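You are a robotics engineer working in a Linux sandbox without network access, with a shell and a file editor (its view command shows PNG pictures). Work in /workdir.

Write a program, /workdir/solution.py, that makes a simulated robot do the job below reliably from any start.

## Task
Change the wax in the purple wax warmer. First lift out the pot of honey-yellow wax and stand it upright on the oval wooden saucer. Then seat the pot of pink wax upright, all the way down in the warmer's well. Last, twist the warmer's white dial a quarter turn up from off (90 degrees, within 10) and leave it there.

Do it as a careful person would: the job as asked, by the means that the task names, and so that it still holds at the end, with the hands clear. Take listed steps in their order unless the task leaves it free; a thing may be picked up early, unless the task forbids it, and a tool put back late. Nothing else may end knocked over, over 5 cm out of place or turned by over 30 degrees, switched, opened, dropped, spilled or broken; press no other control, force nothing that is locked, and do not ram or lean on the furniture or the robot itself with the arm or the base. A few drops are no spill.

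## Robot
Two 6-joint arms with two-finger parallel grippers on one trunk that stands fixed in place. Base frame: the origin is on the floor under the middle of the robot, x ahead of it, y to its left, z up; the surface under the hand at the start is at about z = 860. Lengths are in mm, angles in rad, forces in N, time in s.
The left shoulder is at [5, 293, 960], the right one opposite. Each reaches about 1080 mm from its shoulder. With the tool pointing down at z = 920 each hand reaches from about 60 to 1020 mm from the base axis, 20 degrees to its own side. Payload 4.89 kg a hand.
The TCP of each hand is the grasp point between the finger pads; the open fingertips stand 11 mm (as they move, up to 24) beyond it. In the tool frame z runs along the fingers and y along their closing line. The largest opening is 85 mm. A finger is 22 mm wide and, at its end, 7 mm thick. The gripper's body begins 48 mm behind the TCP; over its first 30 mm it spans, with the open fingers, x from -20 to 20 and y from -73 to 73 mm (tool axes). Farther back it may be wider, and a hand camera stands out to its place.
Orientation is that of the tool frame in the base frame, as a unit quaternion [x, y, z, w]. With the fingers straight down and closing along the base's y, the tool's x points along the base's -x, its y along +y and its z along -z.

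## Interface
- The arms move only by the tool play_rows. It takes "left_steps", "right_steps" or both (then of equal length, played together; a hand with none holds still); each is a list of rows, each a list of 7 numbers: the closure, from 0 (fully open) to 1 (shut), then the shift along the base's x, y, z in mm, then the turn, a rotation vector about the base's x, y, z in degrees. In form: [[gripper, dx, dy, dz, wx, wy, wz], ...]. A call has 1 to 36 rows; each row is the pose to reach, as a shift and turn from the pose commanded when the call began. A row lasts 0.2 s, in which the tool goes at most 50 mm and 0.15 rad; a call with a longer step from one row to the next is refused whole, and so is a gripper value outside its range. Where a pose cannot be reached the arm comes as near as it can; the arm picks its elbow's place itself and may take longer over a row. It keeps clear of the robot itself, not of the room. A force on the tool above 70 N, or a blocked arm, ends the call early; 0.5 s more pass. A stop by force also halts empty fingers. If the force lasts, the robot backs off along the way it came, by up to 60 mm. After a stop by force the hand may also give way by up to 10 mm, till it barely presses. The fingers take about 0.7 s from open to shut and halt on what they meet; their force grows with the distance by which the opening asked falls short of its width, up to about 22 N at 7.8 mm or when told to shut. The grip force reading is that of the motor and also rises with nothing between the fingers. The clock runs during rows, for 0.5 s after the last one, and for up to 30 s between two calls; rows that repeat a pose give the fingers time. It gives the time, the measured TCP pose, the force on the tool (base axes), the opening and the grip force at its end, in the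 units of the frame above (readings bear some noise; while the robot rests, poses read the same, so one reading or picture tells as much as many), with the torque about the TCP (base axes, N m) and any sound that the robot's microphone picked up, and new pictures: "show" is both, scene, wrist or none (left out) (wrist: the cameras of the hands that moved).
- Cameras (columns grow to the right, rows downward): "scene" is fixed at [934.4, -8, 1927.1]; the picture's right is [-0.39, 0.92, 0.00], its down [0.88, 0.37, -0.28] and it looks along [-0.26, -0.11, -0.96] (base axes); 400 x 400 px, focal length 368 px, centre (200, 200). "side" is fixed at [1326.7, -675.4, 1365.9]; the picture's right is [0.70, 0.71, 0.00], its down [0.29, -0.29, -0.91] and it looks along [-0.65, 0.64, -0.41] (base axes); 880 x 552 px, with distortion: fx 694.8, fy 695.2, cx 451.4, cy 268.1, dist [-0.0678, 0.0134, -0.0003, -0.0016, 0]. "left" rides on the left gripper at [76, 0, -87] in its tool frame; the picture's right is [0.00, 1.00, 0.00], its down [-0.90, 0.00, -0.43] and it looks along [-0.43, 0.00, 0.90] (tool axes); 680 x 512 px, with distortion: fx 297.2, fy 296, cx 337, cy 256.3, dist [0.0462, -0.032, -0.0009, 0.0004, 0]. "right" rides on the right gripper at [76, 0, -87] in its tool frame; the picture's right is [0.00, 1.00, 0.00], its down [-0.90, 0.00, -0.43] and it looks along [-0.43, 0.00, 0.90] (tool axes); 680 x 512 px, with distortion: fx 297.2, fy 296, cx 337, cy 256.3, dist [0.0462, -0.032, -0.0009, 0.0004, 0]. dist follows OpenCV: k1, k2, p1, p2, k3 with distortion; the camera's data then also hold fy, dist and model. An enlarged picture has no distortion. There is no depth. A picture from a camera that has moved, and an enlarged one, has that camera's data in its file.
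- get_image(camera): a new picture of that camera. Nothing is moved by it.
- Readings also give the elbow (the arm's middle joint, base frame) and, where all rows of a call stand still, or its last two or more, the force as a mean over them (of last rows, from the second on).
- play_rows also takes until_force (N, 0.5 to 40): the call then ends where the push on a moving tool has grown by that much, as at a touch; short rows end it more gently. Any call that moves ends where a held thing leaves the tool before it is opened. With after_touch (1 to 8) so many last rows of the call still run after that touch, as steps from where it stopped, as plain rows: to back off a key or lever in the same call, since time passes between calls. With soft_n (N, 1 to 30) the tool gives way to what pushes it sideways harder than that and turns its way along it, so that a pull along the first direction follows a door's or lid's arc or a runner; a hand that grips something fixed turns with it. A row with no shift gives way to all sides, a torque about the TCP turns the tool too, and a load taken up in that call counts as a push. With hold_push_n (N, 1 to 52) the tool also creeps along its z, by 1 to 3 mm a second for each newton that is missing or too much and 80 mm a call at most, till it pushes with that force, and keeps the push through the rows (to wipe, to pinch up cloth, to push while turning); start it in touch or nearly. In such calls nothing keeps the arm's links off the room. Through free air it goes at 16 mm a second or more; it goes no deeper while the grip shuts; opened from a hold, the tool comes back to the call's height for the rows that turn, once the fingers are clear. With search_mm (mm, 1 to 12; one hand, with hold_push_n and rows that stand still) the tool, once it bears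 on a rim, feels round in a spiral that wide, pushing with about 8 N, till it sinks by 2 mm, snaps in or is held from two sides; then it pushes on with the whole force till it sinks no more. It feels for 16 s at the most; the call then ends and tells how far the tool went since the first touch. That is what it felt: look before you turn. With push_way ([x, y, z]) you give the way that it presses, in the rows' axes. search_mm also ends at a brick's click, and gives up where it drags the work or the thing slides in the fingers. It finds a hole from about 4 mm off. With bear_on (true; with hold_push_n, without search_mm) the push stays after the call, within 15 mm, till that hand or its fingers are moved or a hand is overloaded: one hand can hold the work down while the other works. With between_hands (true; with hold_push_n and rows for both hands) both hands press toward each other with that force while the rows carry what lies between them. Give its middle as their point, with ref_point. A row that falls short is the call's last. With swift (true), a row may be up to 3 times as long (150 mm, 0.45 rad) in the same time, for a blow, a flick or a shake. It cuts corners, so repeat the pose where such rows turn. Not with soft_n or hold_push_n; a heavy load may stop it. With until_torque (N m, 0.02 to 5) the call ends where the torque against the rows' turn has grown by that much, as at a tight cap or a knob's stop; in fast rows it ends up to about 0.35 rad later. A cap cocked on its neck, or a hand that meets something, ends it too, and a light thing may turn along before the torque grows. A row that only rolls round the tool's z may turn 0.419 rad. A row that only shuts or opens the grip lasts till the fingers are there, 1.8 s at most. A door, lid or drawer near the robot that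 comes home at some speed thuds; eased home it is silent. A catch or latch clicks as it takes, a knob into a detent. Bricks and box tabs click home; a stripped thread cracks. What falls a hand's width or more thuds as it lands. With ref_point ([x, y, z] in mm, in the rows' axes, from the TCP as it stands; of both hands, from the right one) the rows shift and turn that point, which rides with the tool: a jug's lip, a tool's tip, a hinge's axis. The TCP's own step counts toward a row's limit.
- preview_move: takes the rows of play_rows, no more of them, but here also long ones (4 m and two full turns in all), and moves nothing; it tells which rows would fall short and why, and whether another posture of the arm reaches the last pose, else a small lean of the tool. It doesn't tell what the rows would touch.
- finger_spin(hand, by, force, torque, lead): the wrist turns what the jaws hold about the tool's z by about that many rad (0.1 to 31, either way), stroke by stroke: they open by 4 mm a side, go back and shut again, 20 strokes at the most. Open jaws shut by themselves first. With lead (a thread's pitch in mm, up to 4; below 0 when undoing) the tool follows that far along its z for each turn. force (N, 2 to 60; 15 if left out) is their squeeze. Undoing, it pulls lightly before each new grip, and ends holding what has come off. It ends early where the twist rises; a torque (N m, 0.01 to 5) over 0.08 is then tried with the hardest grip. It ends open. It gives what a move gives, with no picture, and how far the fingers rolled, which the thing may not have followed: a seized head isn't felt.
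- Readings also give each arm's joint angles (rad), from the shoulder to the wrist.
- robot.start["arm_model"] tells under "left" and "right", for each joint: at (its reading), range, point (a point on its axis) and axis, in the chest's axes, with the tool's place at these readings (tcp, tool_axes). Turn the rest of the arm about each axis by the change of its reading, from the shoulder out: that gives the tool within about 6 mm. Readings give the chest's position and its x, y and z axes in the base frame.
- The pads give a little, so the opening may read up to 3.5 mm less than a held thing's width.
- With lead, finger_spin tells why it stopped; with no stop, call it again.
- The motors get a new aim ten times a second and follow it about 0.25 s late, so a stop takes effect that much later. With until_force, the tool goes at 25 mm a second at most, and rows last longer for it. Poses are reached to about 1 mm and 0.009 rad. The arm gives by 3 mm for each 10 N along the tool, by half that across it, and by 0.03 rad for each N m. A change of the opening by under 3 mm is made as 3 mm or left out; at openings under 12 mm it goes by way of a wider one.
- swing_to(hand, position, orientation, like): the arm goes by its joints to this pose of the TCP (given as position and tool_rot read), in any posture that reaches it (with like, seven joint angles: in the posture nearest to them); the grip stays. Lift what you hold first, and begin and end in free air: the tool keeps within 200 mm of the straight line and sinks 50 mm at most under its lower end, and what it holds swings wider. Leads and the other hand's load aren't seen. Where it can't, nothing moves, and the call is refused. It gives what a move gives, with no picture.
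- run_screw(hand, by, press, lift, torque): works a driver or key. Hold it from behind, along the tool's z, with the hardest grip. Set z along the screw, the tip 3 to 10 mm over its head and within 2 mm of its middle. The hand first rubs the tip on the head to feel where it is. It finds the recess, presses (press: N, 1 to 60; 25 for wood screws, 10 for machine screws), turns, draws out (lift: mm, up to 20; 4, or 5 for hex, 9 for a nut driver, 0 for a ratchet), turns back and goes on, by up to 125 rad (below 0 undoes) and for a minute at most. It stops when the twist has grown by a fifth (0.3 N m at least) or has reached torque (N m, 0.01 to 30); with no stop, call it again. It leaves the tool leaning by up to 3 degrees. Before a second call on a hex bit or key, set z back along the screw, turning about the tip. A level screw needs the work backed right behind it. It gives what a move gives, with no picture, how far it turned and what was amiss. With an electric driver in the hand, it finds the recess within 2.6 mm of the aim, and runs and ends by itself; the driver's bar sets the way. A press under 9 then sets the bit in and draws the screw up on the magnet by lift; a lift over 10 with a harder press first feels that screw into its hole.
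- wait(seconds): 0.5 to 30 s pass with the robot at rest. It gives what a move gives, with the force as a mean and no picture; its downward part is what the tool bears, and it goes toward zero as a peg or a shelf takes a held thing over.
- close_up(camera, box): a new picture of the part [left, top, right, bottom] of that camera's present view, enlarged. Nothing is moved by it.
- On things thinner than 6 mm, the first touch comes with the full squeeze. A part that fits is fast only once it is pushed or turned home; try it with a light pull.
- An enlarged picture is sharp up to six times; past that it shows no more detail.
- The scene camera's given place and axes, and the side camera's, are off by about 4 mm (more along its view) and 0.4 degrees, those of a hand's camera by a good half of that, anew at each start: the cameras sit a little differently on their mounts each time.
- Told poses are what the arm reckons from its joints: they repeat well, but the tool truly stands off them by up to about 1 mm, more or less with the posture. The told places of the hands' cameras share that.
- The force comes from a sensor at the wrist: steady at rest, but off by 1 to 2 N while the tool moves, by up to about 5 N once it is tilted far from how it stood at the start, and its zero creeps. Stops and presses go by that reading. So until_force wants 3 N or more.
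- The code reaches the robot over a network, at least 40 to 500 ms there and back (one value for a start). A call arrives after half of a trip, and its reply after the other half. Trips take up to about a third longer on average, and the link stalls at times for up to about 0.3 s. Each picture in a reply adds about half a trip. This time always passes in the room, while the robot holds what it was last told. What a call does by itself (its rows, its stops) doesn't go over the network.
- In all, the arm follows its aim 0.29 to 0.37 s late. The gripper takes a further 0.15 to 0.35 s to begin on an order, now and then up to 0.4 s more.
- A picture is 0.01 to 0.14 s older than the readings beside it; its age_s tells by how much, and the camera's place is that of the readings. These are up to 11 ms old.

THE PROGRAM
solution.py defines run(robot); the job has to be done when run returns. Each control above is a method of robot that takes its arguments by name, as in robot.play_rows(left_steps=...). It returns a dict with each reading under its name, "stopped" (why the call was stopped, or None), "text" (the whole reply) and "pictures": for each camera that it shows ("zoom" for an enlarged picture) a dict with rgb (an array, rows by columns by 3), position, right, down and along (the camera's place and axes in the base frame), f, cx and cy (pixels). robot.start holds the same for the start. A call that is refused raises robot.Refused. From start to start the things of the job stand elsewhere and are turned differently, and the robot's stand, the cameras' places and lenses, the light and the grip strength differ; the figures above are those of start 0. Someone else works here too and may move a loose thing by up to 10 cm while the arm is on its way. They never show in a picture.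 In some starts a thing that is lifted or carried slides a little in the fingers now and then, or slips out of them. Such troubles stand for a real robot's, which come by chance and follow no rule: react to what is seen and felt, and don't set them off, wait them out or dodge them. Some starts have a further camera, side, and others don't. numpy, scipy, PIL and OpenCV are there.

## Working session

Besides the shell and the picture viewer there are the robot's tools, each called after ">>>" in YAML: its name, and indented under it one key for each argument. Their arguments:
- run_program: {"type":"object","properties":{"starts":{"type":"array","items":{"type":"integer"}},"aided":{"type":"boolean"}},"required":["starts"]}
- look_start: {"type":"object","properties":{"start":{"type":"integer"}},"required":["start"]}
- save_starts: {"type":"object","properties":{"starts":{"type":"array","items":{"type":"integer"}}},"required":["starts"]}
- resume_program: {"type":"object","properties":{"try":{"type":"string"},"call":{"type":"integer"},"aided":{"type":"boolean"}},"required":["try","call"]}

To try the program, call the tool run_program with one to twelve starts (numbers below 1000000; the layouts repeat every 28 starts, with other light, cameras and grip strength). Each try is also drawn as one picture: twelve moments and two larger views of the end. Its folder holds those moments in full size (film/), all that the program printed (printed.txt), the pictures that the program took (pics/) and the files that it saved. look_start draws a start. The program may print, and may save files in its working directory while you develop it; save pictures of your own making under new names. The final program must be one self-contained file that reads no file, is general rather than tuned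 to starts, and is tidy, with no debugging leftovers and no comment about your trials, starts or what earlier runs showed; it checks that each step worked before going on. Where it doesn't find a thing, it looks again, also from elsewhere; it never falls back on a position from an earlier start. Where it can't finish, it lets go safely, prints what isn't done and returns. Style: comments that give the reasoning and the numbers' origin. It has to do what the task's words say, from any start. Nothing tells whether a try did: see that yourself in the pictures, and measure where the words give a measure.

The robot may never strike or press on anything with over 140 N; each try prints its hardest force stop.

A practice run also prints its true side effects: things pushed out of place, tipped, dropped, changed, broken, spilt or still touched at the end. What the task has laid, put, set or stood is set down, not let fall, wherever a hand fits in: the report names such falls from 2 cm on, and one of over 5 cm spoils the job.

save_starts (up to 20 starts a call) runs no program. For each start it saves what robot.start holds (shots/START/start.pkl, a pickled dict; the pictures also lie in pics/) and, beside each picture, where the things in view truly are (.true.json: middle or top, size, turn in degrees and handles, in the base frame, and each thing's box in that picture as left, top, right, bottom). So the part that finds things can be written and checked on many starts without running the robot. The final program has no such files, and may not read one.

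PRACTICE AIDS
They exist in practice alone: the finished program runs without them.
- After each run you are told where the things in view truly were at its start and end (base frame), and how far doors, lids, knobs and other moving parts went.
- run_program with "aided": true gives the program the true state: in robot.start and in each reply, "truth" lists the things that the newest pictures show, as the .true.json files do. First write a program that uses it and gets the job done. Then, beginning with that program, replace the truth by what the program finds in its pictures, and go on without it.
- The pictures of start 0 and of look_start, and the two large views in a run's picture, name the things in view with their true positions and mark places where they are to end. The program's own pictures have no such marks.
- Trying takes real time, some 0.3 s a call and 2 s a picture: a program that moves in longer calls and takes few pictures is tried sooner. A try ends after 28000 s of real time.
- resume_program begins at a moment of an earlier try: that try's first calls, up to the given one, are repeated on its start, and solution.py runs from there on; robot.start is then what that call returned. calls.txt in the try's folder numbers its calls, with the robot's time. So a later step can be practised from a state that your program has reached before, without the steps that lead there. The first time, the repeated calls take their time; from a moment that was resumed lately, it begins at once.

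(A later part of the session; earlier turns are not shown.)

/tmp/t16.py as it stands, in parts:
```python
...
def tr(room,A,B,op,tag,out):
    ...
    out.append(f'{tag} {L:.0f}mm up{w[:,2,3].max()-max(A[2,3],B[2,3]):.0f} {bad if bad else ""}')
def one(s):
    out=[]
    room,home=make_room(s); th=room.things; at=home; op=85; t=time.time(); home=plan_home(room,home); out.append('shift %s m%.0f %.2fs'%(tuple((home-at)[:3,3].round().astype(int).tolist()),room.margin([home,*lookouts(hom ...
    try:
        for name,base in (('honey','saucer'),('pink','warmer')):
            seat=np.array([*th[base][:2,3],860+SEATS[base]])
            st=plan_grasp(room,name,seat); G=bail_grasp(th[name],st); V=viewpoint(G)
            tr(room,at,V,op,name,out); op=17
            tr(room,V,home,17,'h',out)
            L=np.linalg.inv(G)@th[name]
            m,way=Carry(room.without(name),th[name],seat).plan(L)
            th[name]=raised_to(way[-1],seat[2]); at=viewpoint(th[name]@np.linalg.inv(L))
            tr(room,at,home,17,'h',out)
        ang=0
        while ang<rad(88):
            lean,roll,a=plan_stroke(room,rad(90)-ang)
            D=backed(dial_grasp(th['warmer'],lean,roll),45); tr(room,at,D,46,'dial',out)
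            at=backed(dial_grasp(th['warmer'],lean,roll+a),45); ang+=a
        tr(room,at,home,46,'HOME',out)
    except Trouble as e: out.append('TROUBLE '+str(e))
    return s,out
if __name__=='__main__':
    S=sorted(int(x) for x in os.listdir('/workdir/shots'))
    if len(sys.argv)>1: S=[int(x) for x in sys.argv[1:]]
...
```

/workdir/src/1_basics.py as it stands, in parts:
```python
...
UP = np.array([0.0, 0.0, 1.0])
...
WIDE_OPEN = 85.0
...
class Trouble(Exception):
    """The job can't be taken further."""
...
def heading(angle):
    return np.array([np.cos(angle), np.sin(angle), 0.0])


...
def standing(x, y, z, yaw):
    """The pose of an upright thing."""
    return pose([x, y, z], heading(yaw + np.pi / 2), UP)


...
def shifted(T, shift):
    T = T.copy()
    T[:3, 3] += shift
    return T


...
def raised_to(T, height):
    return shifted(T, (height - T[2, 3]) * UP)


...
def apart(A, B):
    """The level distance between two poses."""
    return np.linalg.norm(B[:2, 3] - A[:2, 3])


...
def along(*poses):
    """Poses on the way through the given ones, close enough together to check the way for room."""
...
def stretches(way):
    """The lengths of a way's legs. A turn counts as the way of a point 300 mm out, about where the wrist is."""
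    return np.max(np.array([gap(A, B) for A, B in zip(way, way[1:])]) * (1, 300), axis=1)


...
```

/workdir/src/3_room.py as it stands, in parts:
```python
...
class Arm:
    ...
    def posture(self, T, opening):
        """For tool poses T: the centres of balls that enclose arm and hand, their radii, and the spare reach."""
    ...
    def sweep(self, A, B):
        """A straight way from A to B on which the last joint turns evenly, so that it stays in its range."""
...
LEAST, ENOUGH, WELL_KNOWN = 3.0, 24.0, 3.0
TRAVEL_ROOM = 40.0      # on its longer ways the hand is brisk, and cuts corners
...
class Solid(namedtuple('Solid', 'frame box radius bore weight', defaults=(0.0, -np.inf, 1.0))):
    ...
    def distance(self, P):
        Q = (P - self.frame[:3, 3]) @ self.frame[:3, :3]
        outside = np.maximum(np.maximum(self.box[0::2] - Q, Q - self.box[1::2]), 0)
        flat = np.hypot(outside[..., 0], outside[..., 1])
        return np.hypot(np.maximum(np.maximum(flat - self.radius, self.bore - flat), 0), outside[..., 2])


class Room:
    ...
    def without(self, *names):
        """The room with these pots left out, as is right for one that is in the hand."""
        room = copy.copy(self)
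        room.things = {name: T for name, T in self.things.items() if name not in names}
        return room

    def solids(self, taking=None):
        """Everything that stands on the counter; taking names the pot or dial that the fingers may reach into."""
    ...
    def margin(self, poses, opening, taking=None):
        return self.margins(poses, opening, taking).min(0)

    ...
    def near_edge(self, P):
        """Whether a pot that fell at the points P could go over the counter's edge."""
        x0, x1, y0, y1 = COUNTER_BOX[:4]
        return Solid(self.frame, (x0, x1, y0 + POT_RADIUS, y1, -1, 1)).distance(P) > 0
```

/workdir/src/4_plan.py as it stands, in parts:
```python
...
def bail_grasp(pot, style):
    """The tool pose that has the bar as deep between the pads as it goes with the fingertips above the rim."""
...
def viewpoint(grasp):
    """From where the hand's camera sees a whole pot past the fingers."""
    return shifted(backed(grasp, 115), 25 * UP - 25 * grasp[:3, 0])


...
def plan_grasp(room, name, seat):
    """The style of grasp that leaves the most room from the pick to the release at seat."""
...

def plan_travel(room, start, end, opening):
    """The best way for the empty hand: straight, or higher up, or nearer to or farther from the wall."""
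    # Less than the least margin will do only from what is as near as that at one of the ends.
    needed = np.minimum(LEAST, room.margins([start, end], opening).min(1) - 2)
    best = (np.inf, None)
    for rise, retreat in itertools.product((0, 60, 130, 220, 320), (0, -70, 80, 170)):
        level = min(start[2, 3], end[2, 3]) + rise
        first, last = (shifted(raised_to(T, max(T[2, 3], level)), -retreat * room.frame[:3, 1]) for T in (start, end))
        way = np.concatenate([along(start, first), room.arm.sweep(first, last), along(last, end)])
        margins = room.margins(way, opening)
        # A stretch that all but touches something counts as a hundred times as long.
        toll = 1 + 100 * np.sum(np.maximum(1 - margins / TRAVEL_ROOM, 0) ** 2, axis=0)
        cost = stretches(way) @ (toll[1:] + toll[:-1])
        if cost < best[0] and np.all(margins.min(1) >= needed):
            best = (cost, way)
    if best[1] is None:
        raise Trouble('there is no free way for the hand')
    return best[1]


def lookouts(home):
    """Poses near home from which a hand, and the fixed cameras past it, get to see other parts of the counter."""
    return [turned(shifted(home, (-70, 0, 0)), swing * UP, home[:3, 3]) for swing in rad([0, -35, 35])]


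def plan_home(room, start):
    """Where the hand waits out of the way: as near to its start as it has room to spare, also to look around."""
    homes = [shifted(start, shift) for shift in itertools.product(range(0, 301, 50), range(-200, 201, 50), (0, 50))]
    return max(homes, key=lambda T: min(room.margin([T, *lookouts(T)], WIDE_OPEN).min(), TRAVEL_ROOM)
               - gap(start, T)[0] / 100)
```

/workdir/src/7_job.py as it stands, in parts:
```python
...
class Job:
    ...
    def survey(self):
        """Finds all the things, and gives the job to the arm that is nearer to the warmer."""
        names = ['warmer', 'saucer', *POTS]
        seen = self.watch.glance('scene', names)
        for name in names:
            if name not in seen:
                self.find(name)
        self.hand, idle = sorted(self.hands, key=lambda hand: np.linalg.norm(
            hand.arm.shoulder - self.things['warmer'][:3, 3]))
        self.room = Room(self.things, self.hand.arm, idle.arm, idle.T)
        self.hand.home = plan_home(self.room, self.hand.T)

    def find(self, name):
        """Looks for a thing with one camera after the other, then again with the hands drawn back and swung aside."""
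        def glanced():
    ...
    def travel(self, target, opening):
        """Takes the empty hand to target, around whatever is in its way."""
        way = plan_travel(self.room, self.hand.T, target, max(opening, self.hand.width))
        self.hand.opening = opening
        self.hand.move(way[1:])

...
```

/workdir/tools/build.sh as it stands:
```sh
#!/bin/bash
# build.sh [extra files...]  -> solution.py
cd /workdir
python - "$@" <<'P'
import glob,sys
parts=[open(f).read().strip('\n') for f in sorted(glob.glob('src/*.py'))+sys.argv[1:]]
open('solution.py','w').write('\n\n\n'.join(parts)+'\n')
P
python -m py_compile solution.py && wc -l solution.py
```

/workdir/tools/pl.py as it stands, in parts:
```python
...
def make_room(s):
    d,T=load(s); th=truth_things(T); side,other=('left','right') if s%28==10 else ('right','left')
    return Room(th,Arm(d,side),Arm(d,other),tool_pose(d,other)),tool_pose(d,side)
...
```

```bash
cd /workdir && python - <<'E'
p='src/4_plan.py'; s=open(p).read()
i=s.index('def plan_travel'); j=s.index('def lookouts')
s=s[:i]+'''def plan_travel(room, start, end, opening):
    """The best way for the empty hand: straight, or higher up, or nearer to or farther from the wall."""
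    ends = np.array([start, end])
    at_ends, best = room.margins(ends, opening), (np.inf, None)
    for rise, retreat in itertools.product((0, 60, 130, 220, 320), (0, -70, 80, 170)):
        level = ends[:, 2, 3].min() + rise
        first, last = (shifted(raised_to(T, max(T[2, 3], level)), -retreat * room.frame[:3, 1]) for T in ends)
        way = np.concatenate([along(start, first), room.arm.sweep(first, last), along(last, end)])
        margins = room.margins(way, opening)
        # What is near at an end is to be left behind by 1 mm in 5. A stretch that has 4 mm less room than it
        # should counts double, and one that has 40 mm less counts a hundredfold.
        away = np.linalg.norm(way[:, None, :3, 3] - ends[:, :3, 3], axis=-1)
        wanted = np.minimum((at_ends[:, None] + away / 5).min(-1), TRAVEL_ROOM)
        toll = 1 + np.sum((np.maximum(wanted - margins, 0) / 4) ** 2, axis=0)
        cost = stretches(way) @ (toll[1:] + toll[:-1])
        if cost < best[0] and np.all(margins >= np.minimum(wanted - 5, LEAST)):
            best = (cost, way)
    if best[1] is None:
        raise Trouble('there is no free way for the hand')
    return best[1]


'''+s[j:]
open(p,'w').write(s)
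E
OMP_NUM_THREADS=1 timeout 570 python /tmp/t16.py > /tmp/t16.out 2>&1; grep -c . /tmp/t16.out; python - <<'E'
for l in open('/tmp/t16.out'):
    parts=l.strip().split(' | ')
    b=[p for p in parts[1:] if '[' in p or 'TROUBLE' in p or ('dial' in p and 'up0' not in p)]
    if b: print(parts[0].split(' shift')[0],'|',' | '.join(b))
E
grep -E "^(0|3|22|94|1018|1270) " /tmp/t16.out
cat > /tmp/t18.py <<'E'
exec(open('/workdir/tools/pl.py').read())
np.set_printoptions(precision=0,suppress=True,linewidth=200)
for s in (1018,1102,1270,94,1298):
    room,home=make_room(s); th=room.things
    st=plan_grasp(room,'honey',th['saucer'][:3,3]+9*UP); V=viewpoint(bail_grasp(th['honey'],st))
    w=plan_travel(room,home,V,85); o=parts(room,w,85)
    balls,radii,_=room.arm.posture(w,85); d=room.solids()[0].distance(balls)-radii
    print(s,'fridge',o['fridge']); print('   ball',d.argmin(1)); print('   z',w[:,2,3]); print('   shelf',o['shelf'])
E
python /tmp/t18.py
```

```text
64
10 10 | HOME 619mm up0 ['spare 27/35']
20 20 | dial 154mm up57 
22 22 | pink 434mm up0 ['idle 27/40', 'spare 8/28']
38 10 | HOME 615mm up0 ['spare 27/35']
66 10 | HOME 605mm up0 ['spare 27/34']
94 10 | HOME 595mm up0 ['spare 27/35']
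1018 10 | honey 529mm up0 ['fridge -0/-2', 'spare 19/28'] | HOME 596mm up0 ['spare 27/34']
1074 10 | HOME 611mm up0 ['spare 27/35']
1102 10 | honey 546mm up0 ['fridge 14/25', 'spare 19/27'] | HOME 594mm up0 ['spare 27/35']
1130 10 | HOME 619mm up0 ['spare 27/35']
1158 10 | HOME 603mm up0 ['spare 27/35']
1214 10 | HOME 599mm up0 ['spare 27/35']
1242 10 | HOME 614mm up0 ['spare 27/35']
1326 10 | HOME 607mm up0 ['spare 27/35']
0 0 shift (0, 0, 0) m46 0.18s | honey 509mm up0  | h 509mm up0  | h 365mm up0  | pink 313mm up0  | h 316mm up0  | h 513mm up0  | dial 188mm up0  | dial 34mm up0  | HOME 565mm up0 
3 3 shift (0, 0, 0) m56 0.16s | honey 497mm up0  | h 497mm up0  | h 233mm up0  | pink 261mm up0  | h 337mm up0  | h 507mm up0  | dial 229mm up0  | dial 40mm up0  | HOME 672mm up0 
22 22 shift (50, 0, 0) m53 0.27s | honey 574mm up0  | h 531mm up0  | h 266mm up0  | pink 434mm up0 ['idle 27/40', 'spare 8/28'] | h 316mm up0  | h 534mm up0  | dial 184mm up0  | dial 34mm up0  | HOME 551mm up0 
94 10 shift (300, -100, 0) m54 0.23s | honey 700mm up0  | h 375mm up0  | h 329mm up0  | pink 351mm up0  | h 425mm up0  | h 370mm up0  | dial 192mm up0  | dial 21mm up0  | dial 16mm up0  | HOME 595mm up0 ['spare 27/35']
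1018 10 shift (100, 0, 50) m47 0.14s | honey 529mm up0 ['fridge -0/-2', 'spare 19/28'] | h 391mm up0  | h 295mm up0  | pink 322mm up0  | h 398mm up0  | h 386mm up0  | dial 196mm up0  | dial 21mm up0  | dial 16mm up0  | HOME 596mm up0 ['spare 27/34']
1270 10 shift (50, 0, 50) m45 0.14s | honey 433mm up0  | h 399mm up0  | h 266mm up0  | pink 504mm up128  | h 384mm up0  | h 395mm up0  | dial 192mm up0  | dial 21mm up0  | dial 16mm up0  | HOME 436mm up0 
1018 fridge [ -0.  -0.  -0.   1.   4.  29.  58.  81. 100. 112. 129. 149. 172. 168. 154. 134. 111.  82.  44.  44.  52.  55.]
   ball [59 59 59 59 67 67 67 51 38 38 38 38 38 17 10 10 10 10 10 10 10 10]
   z [1159. 1159. 1159. 1158. 1157. 1157. 1156. 1155. 1154. 1154. 1153. 1152. 1152. 1151. 1150. 1149. 1149. 1148. 1147. 1147. 1117. 1087.]
   shelf [105. 105. 105.  99.  96.  95.  95.  97.  99. 103. 102. 100.  97.  95.  93.  90.  88.  86.  84.  84.  95. 113.]
1102 fridge [ 27.  27.  27.  25.  19.  14.  27.  53.  80. 108. 126. 140. 158. 178. 167. 151. 132. 109.  81.  44.  44.  52.  55.]
   ball [59 59 59 51 43 51 51 51 51 51 38 38 38 17 10 10 10 10 10 10 10 10 10]
   z [1186. 1186. 1186. 1183. 1181. 1179. 1177. 1174. 1172. 1170. 1168. 1165. 1163. 1161. 1159. 1156. 1154. 1152. 1150. 1147. 1147. 1117. 1087.]
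   shelf [ 81.  81.  81.  79.  76.  74.  74.  76.  76.  76.  76.  77.  77.  78.  79.  80.  81.  82.  83.  84.  84.  95. 113.]
1270 fridge [ 10.  10.  10.  21.  48.  75.  86.  94. 106. 123. 143. 156. 147. 136. 124. 108.  85.  56.  56.  56.]
   ball [67 67 67 67 67 67 38 38 38 38 38 18 17 16 15 14 10 10 10 10]
   z [1153. 1153. 1153. 1149. 1144. 1140. 1136. 1131. 1127. 1122. 1118. 1114. 1109. 1105. 1100. 1096. 1092. 1087. 1087. 1087.]
   shelf [119. 119. 119. 116. 115. 114. 115. 117. 119. 122. 124. 126. 126. 123. 120. 117. 115. 113. 113. 113.]
94 fridge [ 78.  78.  78.  72.  66.  61.  55.  49.  43.  38.  32.  32.  47.  71.  98. 127. 153. 168. 176. 166. 150. 131. 108.  81.  44.  44.  52.  56.]
   ball [ 0  0  0 43 43 43 43 43 43 43 43 51 51 51 51 51 38 38 17 10 10 10 10 10 10 10 10 10]
   z [1237. 1237. 1237. 1233. 1229. 1225. 1221. 1217. 1213. 1209. 1204. 1200. 1196. 1192. 1188. 1184. 1180. 1176. 1172. 1168. 1164. 1160. 1155. 1151. 1147. 1147. 1117. 1087.]
   shelf [ 16.  16.  16.  17.  19.  21.  24.  27.  29.  32.  35.  38.  41.  44.  47.  50.  53.  57.  60.  64.  68.  72.  76.  80.  84.  84.  95. 113.]
1298 fridge [ 34.  55.  79. 105. 105.  95.  85.  76.  72.  78.  92. 111. 134. 154. 165. 180. 175. 167. 157. 142. 122.  99.  74.  74.  68.  62.  55.]
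   ball [59 59 59 59 67 67 67 67 67 67 67 67 67 38 38 38 17 16 15 10 10 10 10 10 10 10 10]
   z [1183. 1183. 1183. 1183. 1183. 1178. 1173. 1167. 1162. 1157. 1151. 1146. 1141. 1135. 1130. 1125. 1119. 1114. 1109. 1103. 1098. 1093. 1087. 1087. 1087. 1087. 1087.]
   shelf [145. 158. 172. 185. 185. 183. 181. 181. 182. 183. 185. 187. 189. 192. 194. 196. 197. 196. 192. 189. 186. 183. 180. 180. 156. 134. 113.]
```

```bash
cd /workdir && python - <<'E'
p='src/7_job.py'; s=open(p).read()
s=s.replace('''        self.hand.home = plan_home(self.room, self.hand.T)
''','''        self.hand.home = plan_home(self.room, self.hand.T)
        if self.room.margin([self.hand.T], WIDE_OPEN)[0] < TRAVEL_ROOM:     # fingers get longer as they close
            self.travel(self.hand.home, WIDE_OPEN)
''')
open(p,'w').write(s)
s=open('/tmp/t16.py').read()
s=s.replace("    try:\n        for name,base","    if room.margin([at],85)[0]<40: tr(room,at,home,85,'OUT',out); at=home\n    try:\n        for name,base")
open('/tmp/t16.py','w').write(s)
E
cat > /tmp/t18.py <<'E'
exec(open('/workdir/tools/pl.py').read())
np.set_printoptions(precision=0,suppress=True,linewidth=200)
for s in (1018,1102,1270,94,1298,38,1046,1214,1326):
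    room,home=make_room(s); H=plan_home(room,home)
    w=plan_travel(room,home,H,85); o=parts(room,w,85)
    print(s,'fridge',o['fridge'],' z',w[:,2,3],' shelf',o['shelf'].min().round(),'spare',o['spare'].min().round())
E
python /tmp/t18.py;  OMP_NUM_THREADS=1 timeout 570 python /tmp/t16.py 10 38 66 94 $(seq 1018 28 1326) > /tmp/t16.out 2>&1; python - <<'E'
for l in open('/tmp/t16.out'):
    parts=l.strip().split(' | ')
    b=[p for p in parts[1:] if ('[' in p or 'TROUBLE' in p or ('dial' in p and 'up0' not in p)) and 'spare 27/3' not in p]
    if b: print(parts[0].split(' shift')[0],'|',' | '.join(b))
E
```

```text
1018 fridge [-0. -0. -0. 12. 25. 41. 65. 65. 65.]  z [1159. 1159. 1159. 1171. 1184. 1196. 1209. 1209. 1209.]  shelf 80.0 spare 32.0
1102 fridge [ 27.  27.  27.  35.  43.  52.  64.  82. 103. 103. 103.]  z [1186. 1186. 1186. 1194. 1202. 1211. 1219. 1227. 1236. 1236. 1236.]  shelf 76.0 spare 29.0
1270 fridge [10. 10. 10. 22. 43. 66. 66. 66.]  z [1153. 1153. 1153. 1170. 1186. 1203. 1203. 1203.]  shelf 110.0 spare 55.0
94 fridge [ 78.  78.  78.  78.  78.  78.  78.  78.  78.  78.  78.  80.  89. 104. 104. 104.]  z [1237. 1237. 1237. 1237. 1237. 1237. 1237. 1237. 1237. 1237. 1237. 1237. 1237. 1237. 1237. 1237.]  shelf 16.0 spare -16.0
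1298 fridge [ 34.  34.  34.  40.  46.  53.  64.  81. 102. 102. 102.]  z [1183. 1183. 1183. 1183. 1183. 1183. 1183. 1183. 1183. 1183. 1183.]  shelf 141.0 spare 12.0
38 fridge [73. 73. 73. 68. 65. 64. 64. 64. 65. 70. 70. 70.]  z [1223. 1223. 1223. 1223. 1223. 1223. 1223. 1223. 1223. 1223. 1223. 1223.]  shelf 61.0 spare -11.0
1046 fridge [ 28.  42.  58.  72.  88.  88.  88.  88.  88.  88.  94. 106. 106.  94.  83.  76.  76.]  z [1186. 1202. 1216. 1232. 1246. 1246. 1246. 1246. 1246. 1246. 1246. 1246. 1246. 1232. 1216. 1202. 1186.]  shelf 78.0 spare 11.0
1214 fridge [68. 68. 68. 68. 68. 70. 77. 88. 88. 88.]  z [1227. 1227. 1227. 1227. 1227. 1227. 1227. 1227. 1227. 1227.]  shelf 34.0 spare 57.0
1326 fridge [59. 59. 59. 59. 59. 59. 59. 69. 69. 69.]  z [1218. 1218. 1218. 1218. 1218. 1218. 1218. 1218. 1218. 1218.]  shelf 85.0 spare 2.0
1018 10 | OUT 112mm up0 ['fridge -0/-2']
```

```bash
cd /workdir && python - <<'E'
s=open('/tmp/t16.py').read()
s=s.replace("    room,home=make_room(s); th=room.things;","""    seed=s; rng=np.random.default_rng(seed); s=POOL[seed%len(POOL)]
    room,home=make_room(s); th=room.things
    for n in ('honey','pink'): th[n]=standing(*th[n][:3,3],rng.uniform(0,np.pi))
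    n=('pink','saucer',None)[seed%3]
    for _ in range(100 if n else 0):
        T=shifted(th[n],heading(rng.uniform(0,6.3))*rng.uniform(40,100)); P=T[:3,3]
        if min(x.distance(P) for x in room.without(n).solids())>65 and not room.near_edge(P) and apart(T,th['saucer' if n=='pink' else 'pink'])>130: th[n]=T; break
    out.append(f'[{n}]')
    pass;""")
s=s.replace("def one(s):","POOL=list(range(28))+[1018,1102,94,38]\ndef one(s):")
s=s.replace("    S=sorted(int(x) for x in os.listdir('/workdir/shots'))","    S=range(192)")
open('/tmp/t19.py','w').write(s)
E
OMP_NUM_THREADS=1 timeout 575 python -u /tmp/t19.py > /tmp/t19.out 2>&1; grep -c . /tmp/t19.out; python - <<'E'
import re
for l in open('/tmp/t19.out'):
    parts=l.strip().split(' | ')
    b=[p for p in parts[1:] if 'TROUBLE' in p or any(int(x)<10 for x in re.findall(r"[a-z0-9] (-?\d+)/",p))]
    b=[p for p in b if not p.startswith('OUT')]
    if b: print(parts[0],'|',' | '.join(b))
E
```

```text
192
22 22 [None] | pink 404mm up0 ['spare 9/30']
10 10 [pink] | pink 377mm up0 ['idle 7/26']
```

```bash
cd /workdir && tools/build.sh && awk 'length>120{print FILENAME": "FNR}' solution.py; python -m pyflakes solution.py 2>&1 | head; md5sum solution.py; grep -n "print(\|open(\|truth\|imwrite" solution.py
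```

```text
1453 solution.py
python3.13: No module named pyflakes
5c36be0b7df21c99f0cd2e590aa053d4  solution.py
1210:                print(f'Trying again: {setback}.')
1446:            print(f'Done: {task}.')
1449:        print(f'Giving up: {trouble}.')
1453:        print(f'Not done: {task}.')
```

>>> run_program:
  starts: [122,115,96,97,98,99,100,101,102,103,106,150]

```text
start 122: the program ran to its end; ended at 134 s after 64 calls; force stops 0; side effects: none; picture: runs/022_start122/film.png
truly, at the start (base frame, mm): honey wax pot middle [810.0, 700.0, 948.0], turned 0.0 degrees; soap saucer middle [469.0, 323.0, 864.0], turned 99.0 degrees; rose wax pot middle [811.0, 274.0, 915.0], turned 114.0 degrees; wax warmer well top [810.0, 700.0, 894.0], turned 0.0 degrees; wax warmer dial middle [810.0, 606.0, 898.0], turned to 0.0 degrees (shut 0.0, open 180.0); skin care fridge door middle [341.0, 586.0, 991.0], turned to 0.0 degrees (shut 0.0, open 110.0); facial steamer nozzle middle [590.0, 621.0, 1044.0], turned to 0.2 degrees (shut -25.0, open 20.0); face wash bottle middle [495.0, 794.0, 1342.0], turned -1.0 degrees; skin care fridge middle [340.0, 705.0, 995.0], turned 0.0 degrees; jewellery chest bottom drawer middle [340.0, 811.0, 1285.0], slid to 0.0 (shut 0.0, open 90.0); clay mask jar cap middle [430.0, 470.0, 902.0], turned 0.0 degrees; eye cream jar middle [575.0, 785.0, 1293.0], turned 28.0 degrees; jewellery chest middle drawer middle [340.0, 811.0, 1327.0], slid to 0.0 (shut 0.0, open 90.0); eye cream jar cap middle [575.0, 785.0, 1314.0], turned 28.0 degrees; clay mask jar middle [430.0, 470.0, 882.0], turned 0.0 degrees; jewellery chest middle [340.0, 815.0, 1335.0], turned 0.0 degrees
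truly, at the end (base frame, mm): honey wax pot middle [470.0, 322.0, 924.0], turned 31.0 degrees; soap saucer middle [469.0, 323.0, 864.0], turned 99.0 degrees; rose wax pot middle [808.0, 701.0, 949.0], turned -159.0 degrees; wax warmer well top [809.0, 699.0, 894.0], turned -1.0 degrees; wax warmer dial middle [807.0, 605.0, 898.0], turned to 90.1 degrees (shut 0.0, open 180.0); facial steamer nozzle middle [590.0, 621.0, 1044.0], turned to 0.2 degrees (shut -25.0, open 20.0); eye cream jar middle [575.0, 785.0, 1293.0], turned 28.0 degrees; eye cream jar cap middle [575.0, 785.0, 1314.0], turned 28.0 degrees; skin care fridge door middle [341.0, 586.0, 991.0], turned to 0.0 degrees (shut 0.0, open 110.0); face wash bottle middle [495.0, 794.0, 1342.0], turned -1.0 degrees; clay mask jar cap middle [430.0, 470.0, 902.0], turned 0.0 degrees; filling cup middle [590.0, 490.0, 903.0], turned 0.0 degrees; facial steamer switch middle [558.0, 620.0, 902.0], turned to -11.0 degrees (shut -11.0, open 11.0); face wash pump middle [495.0, 786.0, 1436.0], slid to -0.0 (shut 0.0, open 13.0); clay mask jar middle [430.0, 470.0, 882.0], turned 0.0 degrees; skin care fridge middle [340.0, 705.0, 995.0], turned 0.0 degrees
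truly, parts that move: wax warmer dial turns from 0 (shut) to 180 (open) degrees: 0 at the start, 0 to 90.1 on the way, 90.1 at the end; skin care fridge door turns from 0 (shut) to 110 (open) degrees: 0 at the start, 0 to 0 on the way, 0 at the end; facial steamer nozzle turns from -25 (shut) to 20 (open) degrees: 0.2 at the start, 0.2 to 0.2 on the way, 0.2 at the end; jewellery chest bottom drawer slides from 0 (shut) to 90 (open) mm: 0 at the start, 0 to 0 on the way, 0 at the end; jewellery chest middle drawer slides from 0 (shut) to 90 (open) mm: 0 at the start, 0 to 0 on the way, 0 at the end; facial steamer switch turns from -11 (shut) to 11 (open) degrees: -11 at the start, -11 to -11 on the way, -11 at the end; make-up chest top drawer slides from 0 (shut) to 540 (open) mm: 0 at the start, 0 to 0 on the way, 0 at the end; make-up chest third drawer slides from 0 (shut) to 540 (open) mm: 0 at the start, 0 to 0 on the way, 0 at the end
Done: stand the pot of honey wax on the saucer.
Done: seat the pot of pink wax in the warmer.
Done: turn the dial a quarter turn up.
Done: leave both pots in their places, with the hands clear.

start 115: the program ran to its end; ended at 128 s after 64 calls; force stops 0; side effects: none; picture: runs/022_start115/film.png
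truly, at the start (base frame, mm): honey wax pot middle [1032.0, -184.0, 948.0], turned -45.0 degrees; soap saucer middle [759.0, -396.0, 864.0], turned 151.0 degrees; rose wax pot middle [831.0, -269.0, 915.0], turned 39.0 degrees; wax warmer well top [1032.0, -184.0, 894.0], turned -45.0 degrees; wax warmer dial middle [966.0, -250.0, 898.0], turned to 0.0 degrees (shut 0.0, open 180.0); skin care fridge door middle [620.0, 67.0, 991.0], turned to 0.0 degrees (shut 0.0, open 110.0); clay mask jar cap middle [601.0, -78.0, 902.0], turned -45.0 degrees; eye gel jar middle [672.0, 177.0, 1010.0], turned -45.0 degrees; clay mask jar middle [601.0, -78.0, 882.0], turned -45.0 degrees; filling cup middle [728.0, -177.0, 903.0], turned -45.0 degrees; jade face stone middle [535.0, -10.0, 864.0], turned -30.0 degrees; skin care fridge middle [704.0, 152.0, 995.0], turned -45.0 degrees; jewellery chest bottom drawer middle [779.0, 227.0, 1285.0], slid to 0.0 (shut 0.0, open 90.0); jewellery chest middle drawer middle [779.0, 227.0, 1327.0], slid to 0.0 (shut 0.0, open 90.0); jewellery chest top drawer middle [779.0, 227.0, 1369.0], slid to 0.0 (shut 0.0, open 90.0)
truly, at the end (base frame, mm): honey wax pot middle [760.0, -395.0, 924.0], turned -44.0 degrees; soap saucer middle [759.0, -396.0, 864.0], turned 151.0 degrees; rose wax pot middle [1032.0, -184.0, 949.0], turned 69.0 degrees; wax warmer well top [1031.0, -183.0, 894.0], turned -45.0 degrees; wax warmer dial middle [964.0, -249.0, 898.0], turned to 89.3 degrees (shut 0.0, open 180.0); skin care fridge door middle [620.0, 67.0, 991.0], turned to 0.0 degrees (shut 0.0, open 110.0); clay mask jar cap middle [601.0, -78.0, 902.0], turned -45.0 degrees; filling cup middle [728.0, -177.0, 903.0], turned -45.0 degrees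; clay mask jar middle [601.0, -78.0, 882.0], turned -45.0 degrees; eye gel jar middle [672.0, 177.0, 1010.0], turned -45.0 degrees; facial steamer nozzle middle [821.0, -84.0, 1044.0], turned to 0.2 degrees (shut -25.0, open 20.0); jade face stone middle [535.0, -10.0, 864.0], turned -30.0 degrees; skin care fridge middle [704.0, 152.0, 995.0], turned -45.0 degrees; jewellery chest bottom drawer middle [779.0, 227.0, 1285.0], slid to 0.0 (shut 0.0, open 90.0); jewellery chest middle drawer middle [779.0, 227.0, 1327.0], slid to 0.0 (shut 0.0, open 90.0); jewellery chest top drawer middle [779.0, 227.0, 1369.0], slid to 0.0 (shut 0.0, open 90.0)
truly, parts that move: wax warmer dial turns from 0 (shut) to 180 (open) degrees: 0 at the start, 0 to 89.4 on the way, 89.3 at the end; skin care fridge door turns from 0 (shut) to 110 (open) degrees: 0 at the start, 0 to 0 on the way, 0 at the end; jewellery chest bottom drawer slides from 0 (shut) to 90 (open) mm: 0 at the start, 0 to 0 on the way, 0 at the end; jewellery chest middle drawer slides from 0 (shut) to 90 (open) mm: 0 at the start, 0 to 0 on the way, 0 at the end; jewellery chest top drawer slides from 0 (shut) to 90 (open) mm: 0 at the start, 0 to 0 on the way, 0 at the end; facial steamer nozzle turns from -25 (shut) to 20 (open) degrees: 0.2 at the start, 0.2 to 0.2 on the way, 0.2 at the end; facial steamer switch turns from -11 (shut) to 11 (open) degrees: -11 at the start, -11 to -11 on the way, -11 at the end; make-up chest top drawer slides from 0 (shut) to 540 (open) mm: 0 at the start, 0 to 0 on the way, 0 at the end
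Done: stand the pot of honey wax on the saucer.
Trying again: the pot of pink wax is no longer where it was.
Done: seat the pot of pink wax in the warmer.
Done: turn the dial a quarter turn up.
Done: leave both pots in their places, with the hands clear.

start 96: the program ran to its end; ended at 106 s after 56 calls; force stops 0; side effects: none; picture: runs/022_start96/film.png
truly, at the start (base frame, mm): honey wax pot middle [997.0, -148.0, 948.0], turned -45.0 degrees; soap saucer middle [541.0, -200.0, 864.0], turned -152.0 degrees; rose wax pot middle [687.0, -412.0, 915.0], turned -22.0 degrees; wax warmer well top [997.0, -148.0, 894.0], turned -45.0 degrees; wax warmer dial middle [931.0, -215.0, 898.0], turned to 0.0 degrees (shut 0.0, open 180.0); skin care fridge door middle [584.0, 103.0, 991.0], turned to 0.0 degrees (shut 0.0, open 110.0); jade face stone middle [500.0, 26.0, 864.0], turned -30.0 degrees; clay mask jar cap middle [566.0, -42.0, 902.0], turned -45.0 degrees; skin care fridge middle [668.0, 187.0, 995.0], turned -45.0 degrees; jewellery chest bottom drawer middle [743.0, 263.0, 1285.0], slid to 0.0 (shut 0.0, open 90.0); jewellery chest middle drawer middle [743.0, 263.0, 1327.0], slid to 0.0 (shut 0.0, open 90.0); clay mask jar middle [566.0, -42.0, 882.0], turned -45.0 degrees; jewellery chest top drawer middle [743.0, 263.0, 1369.0], slid to 0.0 (shut 0.0, open 90.0); jewellery chest middle [746.0, 265.0, 1335.0], turned -45.0 degrees
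truly, at the end (base frame, mm): honey wax pot middle [547.0, -199.0, 924.0], turned -88.0 degrees; soap saucer middle [541.0, -200.0, 864.0], turned -152.0 degrees; rose wax pot middle [996.0, -149.0, 949.0], turned -23.0 degrees; wax warmer well top [997.0, -149.0, 894.0], turned -45.0 degrees; wax warmer dial middle [930.0, -215.0, 898.0], turned to 90.0 degrees (shut 0.0, open 180.0); skin care fridge door middle [584.0, 103.0, 991.0], turned to 0.0 degrees (shut 0.0, open 110.0); jade face stone middle [500.0, 26.0, 864.0], turned -30.0 degrees; clay mask jar cap middle [566.0, -42.0, 902.0], turned -45.0 degrees; skin care fridge middle [668.0, 187.0, 995.0], turned -45.0 degrees; jewellery chest bottom drawer middle [743.0, 263.0, 1285.0], slid to 0.0 (shut 0.0, open 90.0); jewellery chest middle drawer middle [743.0, 263.0, 1327.0], slid to 0.0 (shut 0.0, open 90.0); clay mask jar middle [566.0, -42.0, 882.0], turned -45.0 degrees; jewellery chest top drawer middle [743.0, 263.0, 1369.0], slid to 0.0 (shut 0.0, open 90.0); filling cup middle [693.0, -141.0, 903.0], turned -45.0 degrees; jewellery chest middle [746.0, 265.0, 1335.0], turned -45.0 degrees
truly, parts that move: wax warmer dial turns from 0 (shut) to 180 (open) degrees: 0 at the start, 0 to 90 on the way, 90 at the end; skin care fridge door turns from 0 (shut) to 110 (open) degrees: 0 at the start, 0 to 0 on the way, 0 at the end; jewellery chest bottom drawer slides from 0 (shut) to 90 (open) mm: 0 at the start, 0 to 0 on the way, 0 at the end; jewellery chest middle drawer slides from 0 (shut) to 90 (open) mm: 0 at the start, 0 to 0 on the way, 0 at the end; jewellery chest top drawer slides from 0 (shut) to 90 (open) mm: 0 at the start, 0 to 0 on the way, 0 at the end; facial steamer nozzle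 turns from -25 (shut) to 20 (open) degrees: 0.2 at the start, 0.2 to 0.2 on the way, 0.2 at the end; facial steamer switch turns from -11 (shut) to 11 (open) degrees: -11 at the start, -11 to -11 on the way, -11 at the end; make-up chest top drawer slides from 0 (shut) to 540 (open) mm: 0 at the start, 0 to 0 on the way, 0 at the end
Done: stand the pot of honey wax on the saucer.
Done: seat the pot of pink wax in the warmer.
Done: turn the dial a quarter turn up.
Done: leave both pots in their places, with the hands clear.

start 97: the program ran to its end; ended at 116 s after 53 calls; force stops 0; side effects: none; picture: runs/022_start97/film.png
truly, at the start (base frame, mm): honey wax pot middle [997.0, -148.0, 948.0], turned -45.0 degrees; soap saucer middle [538.0, -247.0, 864.0], turned -72.0 degrees; rose wax pot middle [878.0, -495.0, 915.0], turned -13.0 degrees; wax warmer well top [997.0, -148.0, 894.0], turned -45.0 degrees; wax warmer dial middle [931.0, -215.0, 898.0], turned to 0.0 degrees (shut 0.0, open 180.0); skin care fridge door middle [584.0, 103.0, 991.0], turned to 0.0 degrees (shut 0.0, open 110.0); clay mask jar cap middle [566.0, -42.0, 902.0], turned -45.0 degrees; jade face stone middle [500.0, 26.0, 864.0], turned -30.0 degrees; clay mask jar middle [566.0, -42.0, 882.0], turned -45.0 degrees; skin care fridge middle [668.0, 187.0, 995.0], turned -45.0 degrees; facial steamer nozzle middle [786.0, -49.0, 1044.0], turned to 0.2 degrees (shut -25.0, open 20.0); filling cup middle [693.0, -141.0, 903.0], turned -45.0 degrees; facial steamer switch middle [763.0, -26.0, 902.0], turned to -11.0 degrees (shut -11.0, open 11.0); jewellery chest bottom drawer middle [743.0, 263.0, 1285.0], slid to 0.0 (shut 0.0, open 90.0); jewellery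 chest middle [746.0, 265.0, 1335.0], turned -45.0 degrees; face wash bottle middle [841.0, 141.0, 1342.0], turned -46.0 degrees
truly, at the end (base frame, mm): honey wax pot middle [538.0, -246.0, 924.0], turned -29.0 degrees; soap saucer middle [538.0, -247.0, 864.0], turned -72.0 degrees; rose wax pot middle [996.0, -149.0, 949.0], turned -27.0 degrees; wax warmer well top [997.0, -149.0, 894.0], turned -45.0 degrees; wax warmer dial middle [931.0, -215.0, 898.0], turned to 89.3 degrees (shut 0.0, open 180.0); skin care fridge door middle [584.0, 103.0, 991.0], turned to 0.0 degrees (shut 0.0, open 110.0); clay mask jar cap middle [566.0, -42.0, 902.0], turned -45.0 degrees; jade face stone middle [500.0, 26.0, 864.0], turned -30.0 degrees; clay mask jar middle [566.0, -42.0, 882.0], turned -45.0 degrees; skin care fridge middle [668.0, 187.0, 995.0], turned -45.0 degrees; facial steamer nozzle middle [786.0, -49.0, 1044.0], turned to 0.2 degrees (shut -25.0, open 20.0); filling cup middle [693.0, -141.0, 903.0], turned -45.0 degrees; facial steamer switch middle [763.0, -26.0, 902.0], turned to -11.0 degrees (shut -11.0, open 11.0); jewellery chest bottom drawer middle [743.0, 263.0, 1285.0], slid to 0.0 (shut 0.0, open 90.0); jewellery chest middle [746.0, 265.0, 1335.0], turned -45.0 degrees; face wash bottle middle [841.0, 141.0, 1342.0], turned -46.0 degrees
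truly, parts that move: wax warmer dial turns from 0 (shut) to 180 (open) degrees: 0 at the start, 0 to 89.4 on the way, 89.3 at the end; skin care fridge door turns from 0 (shut) to 110 (open) degrees: 0 at the start, 0 to 0 on the way, 0 at the end; facial steamer nozzle turns from -25 (shut) to 20 (open) degrees: 0.2 at the start, 0.2 to 0.2 on the way, 0.2 at the end; facial steamer switch turns from -11 (shut) to 11 (open) degrees: -11 at the start, -11 to -11 on the way, -11 at the end; jewellery chest bottom drawer slides from 0 (shut) to 90 (open) mm: 0 at the start, 0 to 0 on the way, 0 at the end
Done: stand the pot of honey wax on the saucer.
Done: seat the pot of pink wax in the warmer.
Done: turn the dial a quarter turn up.
Done: leave both pots in their places, with the hands clear.

start 98: the program ran to its end; ended at 105 s after 54 calls; force stops 0; side effects: none; picture: runs/022_start98/film.png
truly, at the start (base frame, mm): honey wax pot middle [1032.0, -113.0, 948.0], turned -45.0 degrees; soap saucer middle [718.0, -453.0, 864.0], turned 111.0 degrees; rose wax pot middle [891.0, -235.0, 915.0], turned 124.0 degrees; wax warmer well top [1032.0, -113.0, 894.0], turned -45.0 degrees; wax warmer dial middle [966.0, -180.0, 898.0], turned to 0.0 degrees (shut 0.0, open 180.0); skin care fridge door middle [620.0, 138.0, 991.0], turned to 0.0 degrees (shut 0.0, open 110.0); clay mask jar cap middle [601.0, -7.0, 902.0], turned -45.0 degrees; jade face stone middle [535.0, 61.0, 864.0], turned -30.0 degrees; clay mask jar middle [601.0, -7.0, 882.0], turned -45.0 degrees; filling cup middle [728.0, -106.0, 903.0], turned -45.0 degrees
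truly, at the end (base frame, mm): honey wax pot middle [721.0, -451.0, 924.0], turned -43.0 degrees; soap saucer middle [718.0, -453.0, 864.0], turned 111.0 degrees; rose wax pot middle [1032.0, -114.0, 949.0], turned 123.0 degrees; wax warmer well top [1031.0, -113.0, 894.0], turned -46.0 degrees; wax warmer dial middle [964.0, -179.0, 898.0], turned to 88.7 degrees (shut 0.0, open 180.0); skin care fridge door middle [620.0, 138.0, 991.0], turned to 0.0 degrees (shut 0.0, open 110.0); clay mask jar cap middle [601.0, -7.0, 902.0], turned -45.0 degrees; jade face stone middle [535.0, 61.0, 864.0], turned -30.0 degrees; clay mask jar middle [601.0, -7.0, 882.0], turned -45.0 degrees; filling cup middle [728.0, -106.0, 903.0], turned -45.0 degrees
truly, parts that move: wax warmer dial turns from 0 (shut) to 180 (open) degrees: 0 at the start, 0 to 88.7 on the way, 88.7 at the end; skin care fridge door turns from 0 (shut) to 110 (open) degrees: 0 at the start, 0 to 0 on the way, 0 at the end; facial steamer nozzle turns from -25 (shut) to 20 (open) degrees: 0.2 at the start, 0.2 to 0.2 on the way, 0.2 at the end; facial steamer switch turns from -11 (shut) to 11 (open) degrees: -11 at the start, -11 to -11 on the way, -11 at the end; night mask tube flip top turns from 0 (shut) to 150 (open) degrees: -0 at the start, -0 to -0 on the way, -0 at the end
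Done: stand the pot of honey wax on the saucer.
Done: seat the pot of pink wax in the warmer.
Done: turn the dial a quarter turn up.
Done: leave both pots in their places, with the hands clear.

start 99: the program ran to its end; ended at 94 s after 42 calls; force stops 0; side effects: none; picture: runs/022_start99/film.png
truly, at the start (base frame, mm): honey wax pot middle [1032.0, -184.0, 948.0], turned -45.0 degrees; soap saucer middle [535.0, -284.0, 864.0], turned 102.0 degrees; rose wax pot middle [810.0, -531.0, 915.0], turned 103.0 degrees; wax warmer well top [1032.0, -184.0, 894.0], turned -45.0 degrees; wax warmer dial middle [966.0, -250.0, 898.0], turned to 0.0 degrees (shut 0.0, open 180.0); skin care fridge door middle [620.0, 67.0, 991.0], turned to 0.0 degrees (shut 0.0, open 110.0); jade face stone middle [535.0, -10.0, 864.0], turned -30.0 degrees; clay mask jar cap middle [601.0, -78.0, 902.0], turned -45.0 degrees; clay mask jar middle [601.0, -78.0, 882.0], turned -45.0 degrees; skin care fridge middle [704.0, 152.0, 995.0], turned -45.0 degrees
truly, at the end (base frame, mm): honey wax pot middle [535.0, -284.0, 924.0], turned -32.0 degrees; soap saucer middle [534.0, -284.0, 864.0], turned 102.0 degrees; rose wax pot middle [989.0, -326.0, 908.0], turned 88.0 degrees; wax warmer well top [1032.0, -184.0, 894.0], turned -45.0 degrees; wax warmer dial middle [966.0, -250.0, 898.0], turned to 0.7 degrees (shut 0.0, open 180.0); skin care fridge door middle [620.0, 67.0, 991.0], turned to 0.0 degrees (shut 0.0, open 110.0); jade face stone middle [535.0, -10.0, 864.0], turned -30.0 degrees; clay mask jar cap middle [601.0, -78.0, 902.0], turned -45.0 degrees; clay mask jar middle [601.0, -78.0, 882.0], turned -45.0 degrees; skin care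 fridge middle [704.0, 152.0, 995.0], turned -45.0 degrees
truly, parts that move: wax warmer dial turns from 0 (shut) to 180 (open) degrees: 0 at the start, 0 to 0.7 on the way, 0.7 at the end; skin care fridge door turns from 0 (shut) to 110 (open) degrees: 0 at the start, 0 to 0 on the way, 0 at the end; facial steamer nozzle turns from -25 (shut) to 20 (open) degrees: 0.2 at the start, 0.2 to 0.2 on the way, 0.2 at the end; facial steamer switch turns from -11 (shut) to 11 (open) degrees: -11 at the start, -11 to -11 on the way, -11 at the end; make-up chest top drawer slides from 0 (shut) to 540 (open) mm: 0 at the start, 0 to 0 on the way, 0 at the end
Done: stand the pot of honey wax on the saucer.
Trying again: the pot of pink wax slipped out of the fingers.
Giving up: there is no room to move the pot of pink wax.
Not done: seat the pot of pink wax in the warmer.
Not done: turn the dial a quarter turn up.
Not done: leave both pots in their places, with the hands clear.

start 100: the program ran to its end; ended at 124 s after 58 calls; force stops 0; side effects: none; picture: runs/022_start100/film.png
truly, at the start (base frame, mm): honey wax pot middle [1032.0, -113.0, 948.0], turned -45.0 degrees; soap saucer middle [607.0, -230.0, 864.0], turned -35.0 degrees; rose wax pot middle [762.0, -440.0, 915.0], turned -145.0 degrees; wax warmer well top [1032.0, -113.0, 894.0], turned -45.0 degrees; wax warmer dial middle [966.0, -180.0, 898.0], turned to 0.0 degrees (shut 0.0, open 180.0); skin care fridge door middle [620.0, 138.0, 991.0], turned to 0.0 degrees (shut 0.0, open 110.0); clay mask jar cap middle [601.0, -7.0, 902.0], turned -45.0 degrees; jade face stone middle [535.0, 61.0, 864.0], turned -30.0 degrees; eye gel jar cap middle [672.0, 247.0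, 1026.0], turned -45.0 degrees; clay mask jar middle [601.0, -7.0, 882.0], turned -45.0 degrees; eye gel jar middle [672.0, 247.0, 1010.0], turned -45.0 degrees; serum bottle middle [728.0, 191.0, 1030.0], turned -45.0 degrees
truly, at the end (base frame, mm): honey wax pot middle [607.0, -230.0, 924.0], turned -44.0 degrees; soap saucer middle [607.0, -230.0, 864.0], turned -35.0 degrees; rose wax pot middle [1033.0, -114.0, 949.0], turned -69.0 degrees; wax warmer well top [1032.0, -113.0, 894.0], turned -45.0 degrees; wax warmer dial middle [966.0, -180.0, 898.0], turned to 89.7 degrees (shut 0.0, open 180.0); skin care fridge door middle [620.0, 138.0, 991.0], turned to 0.0 degrees (shut 0.0, open 110.0); clay mask jar cap middle [601.0, -7.0, 902.0], turned -45.0 degrees; jade face stone middle [535.0, 61.0, 864.0], turned -30.0 degrees; eye gel jar cap middle [672.0, 247.0, 1026.0], turned -45.0 degrees; clay mask jar middle [601.0, -7.0, 882.0], turned -45.0 degrees; eye gel jar middle [672.0, 247.0, 1010.0], turned -45.0 degrees; serum bottle middle [728.0, 191.0, 1030.0], turned -45.0 degrees
truly, parts that move: wax warmer dial turns from 0 (shut) to 180 (open) degrees: 0 at the start, 0 to 89.8 on the way, 89.7 at the end; skin care fridge door turns from 0 (shut) to 110 (open) degrees: 0 at the start, 0 to 0 on the way, 0 at the end; facial steamer nozzle turns from -25 (shut) to 20 (open) degrees: 0.2 at the start, 0.2 to 0.2 on the way, 0.2 at the end; facial steamer switch turns from -11 (shut) to 11 (open) degrees: -11 at the start, -11 to -11 on the way, -11 at the end; make-up chest top drawer slides from 0 (shut) to 540 (open) mm: 0 at the start, 0 to 0 on the way, 0 at the end; night mask tube flip top turns from 0 (shut) to 150 (open) degrees: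 -0 at the start, -0 to -0 on the way, -0 at the end
Done: stand the pot of honey wax on the saucer.
Done: seat the pot of pink wax in the warmer.
Done: turn the dial a quarter turn up.
Done: leave both pots in their places, with the hands clear.

start 101: the program ran to its end; ended at 103 s after 55 calls; force stops 0; side effects: none; picture: runs/022_start101/film.png
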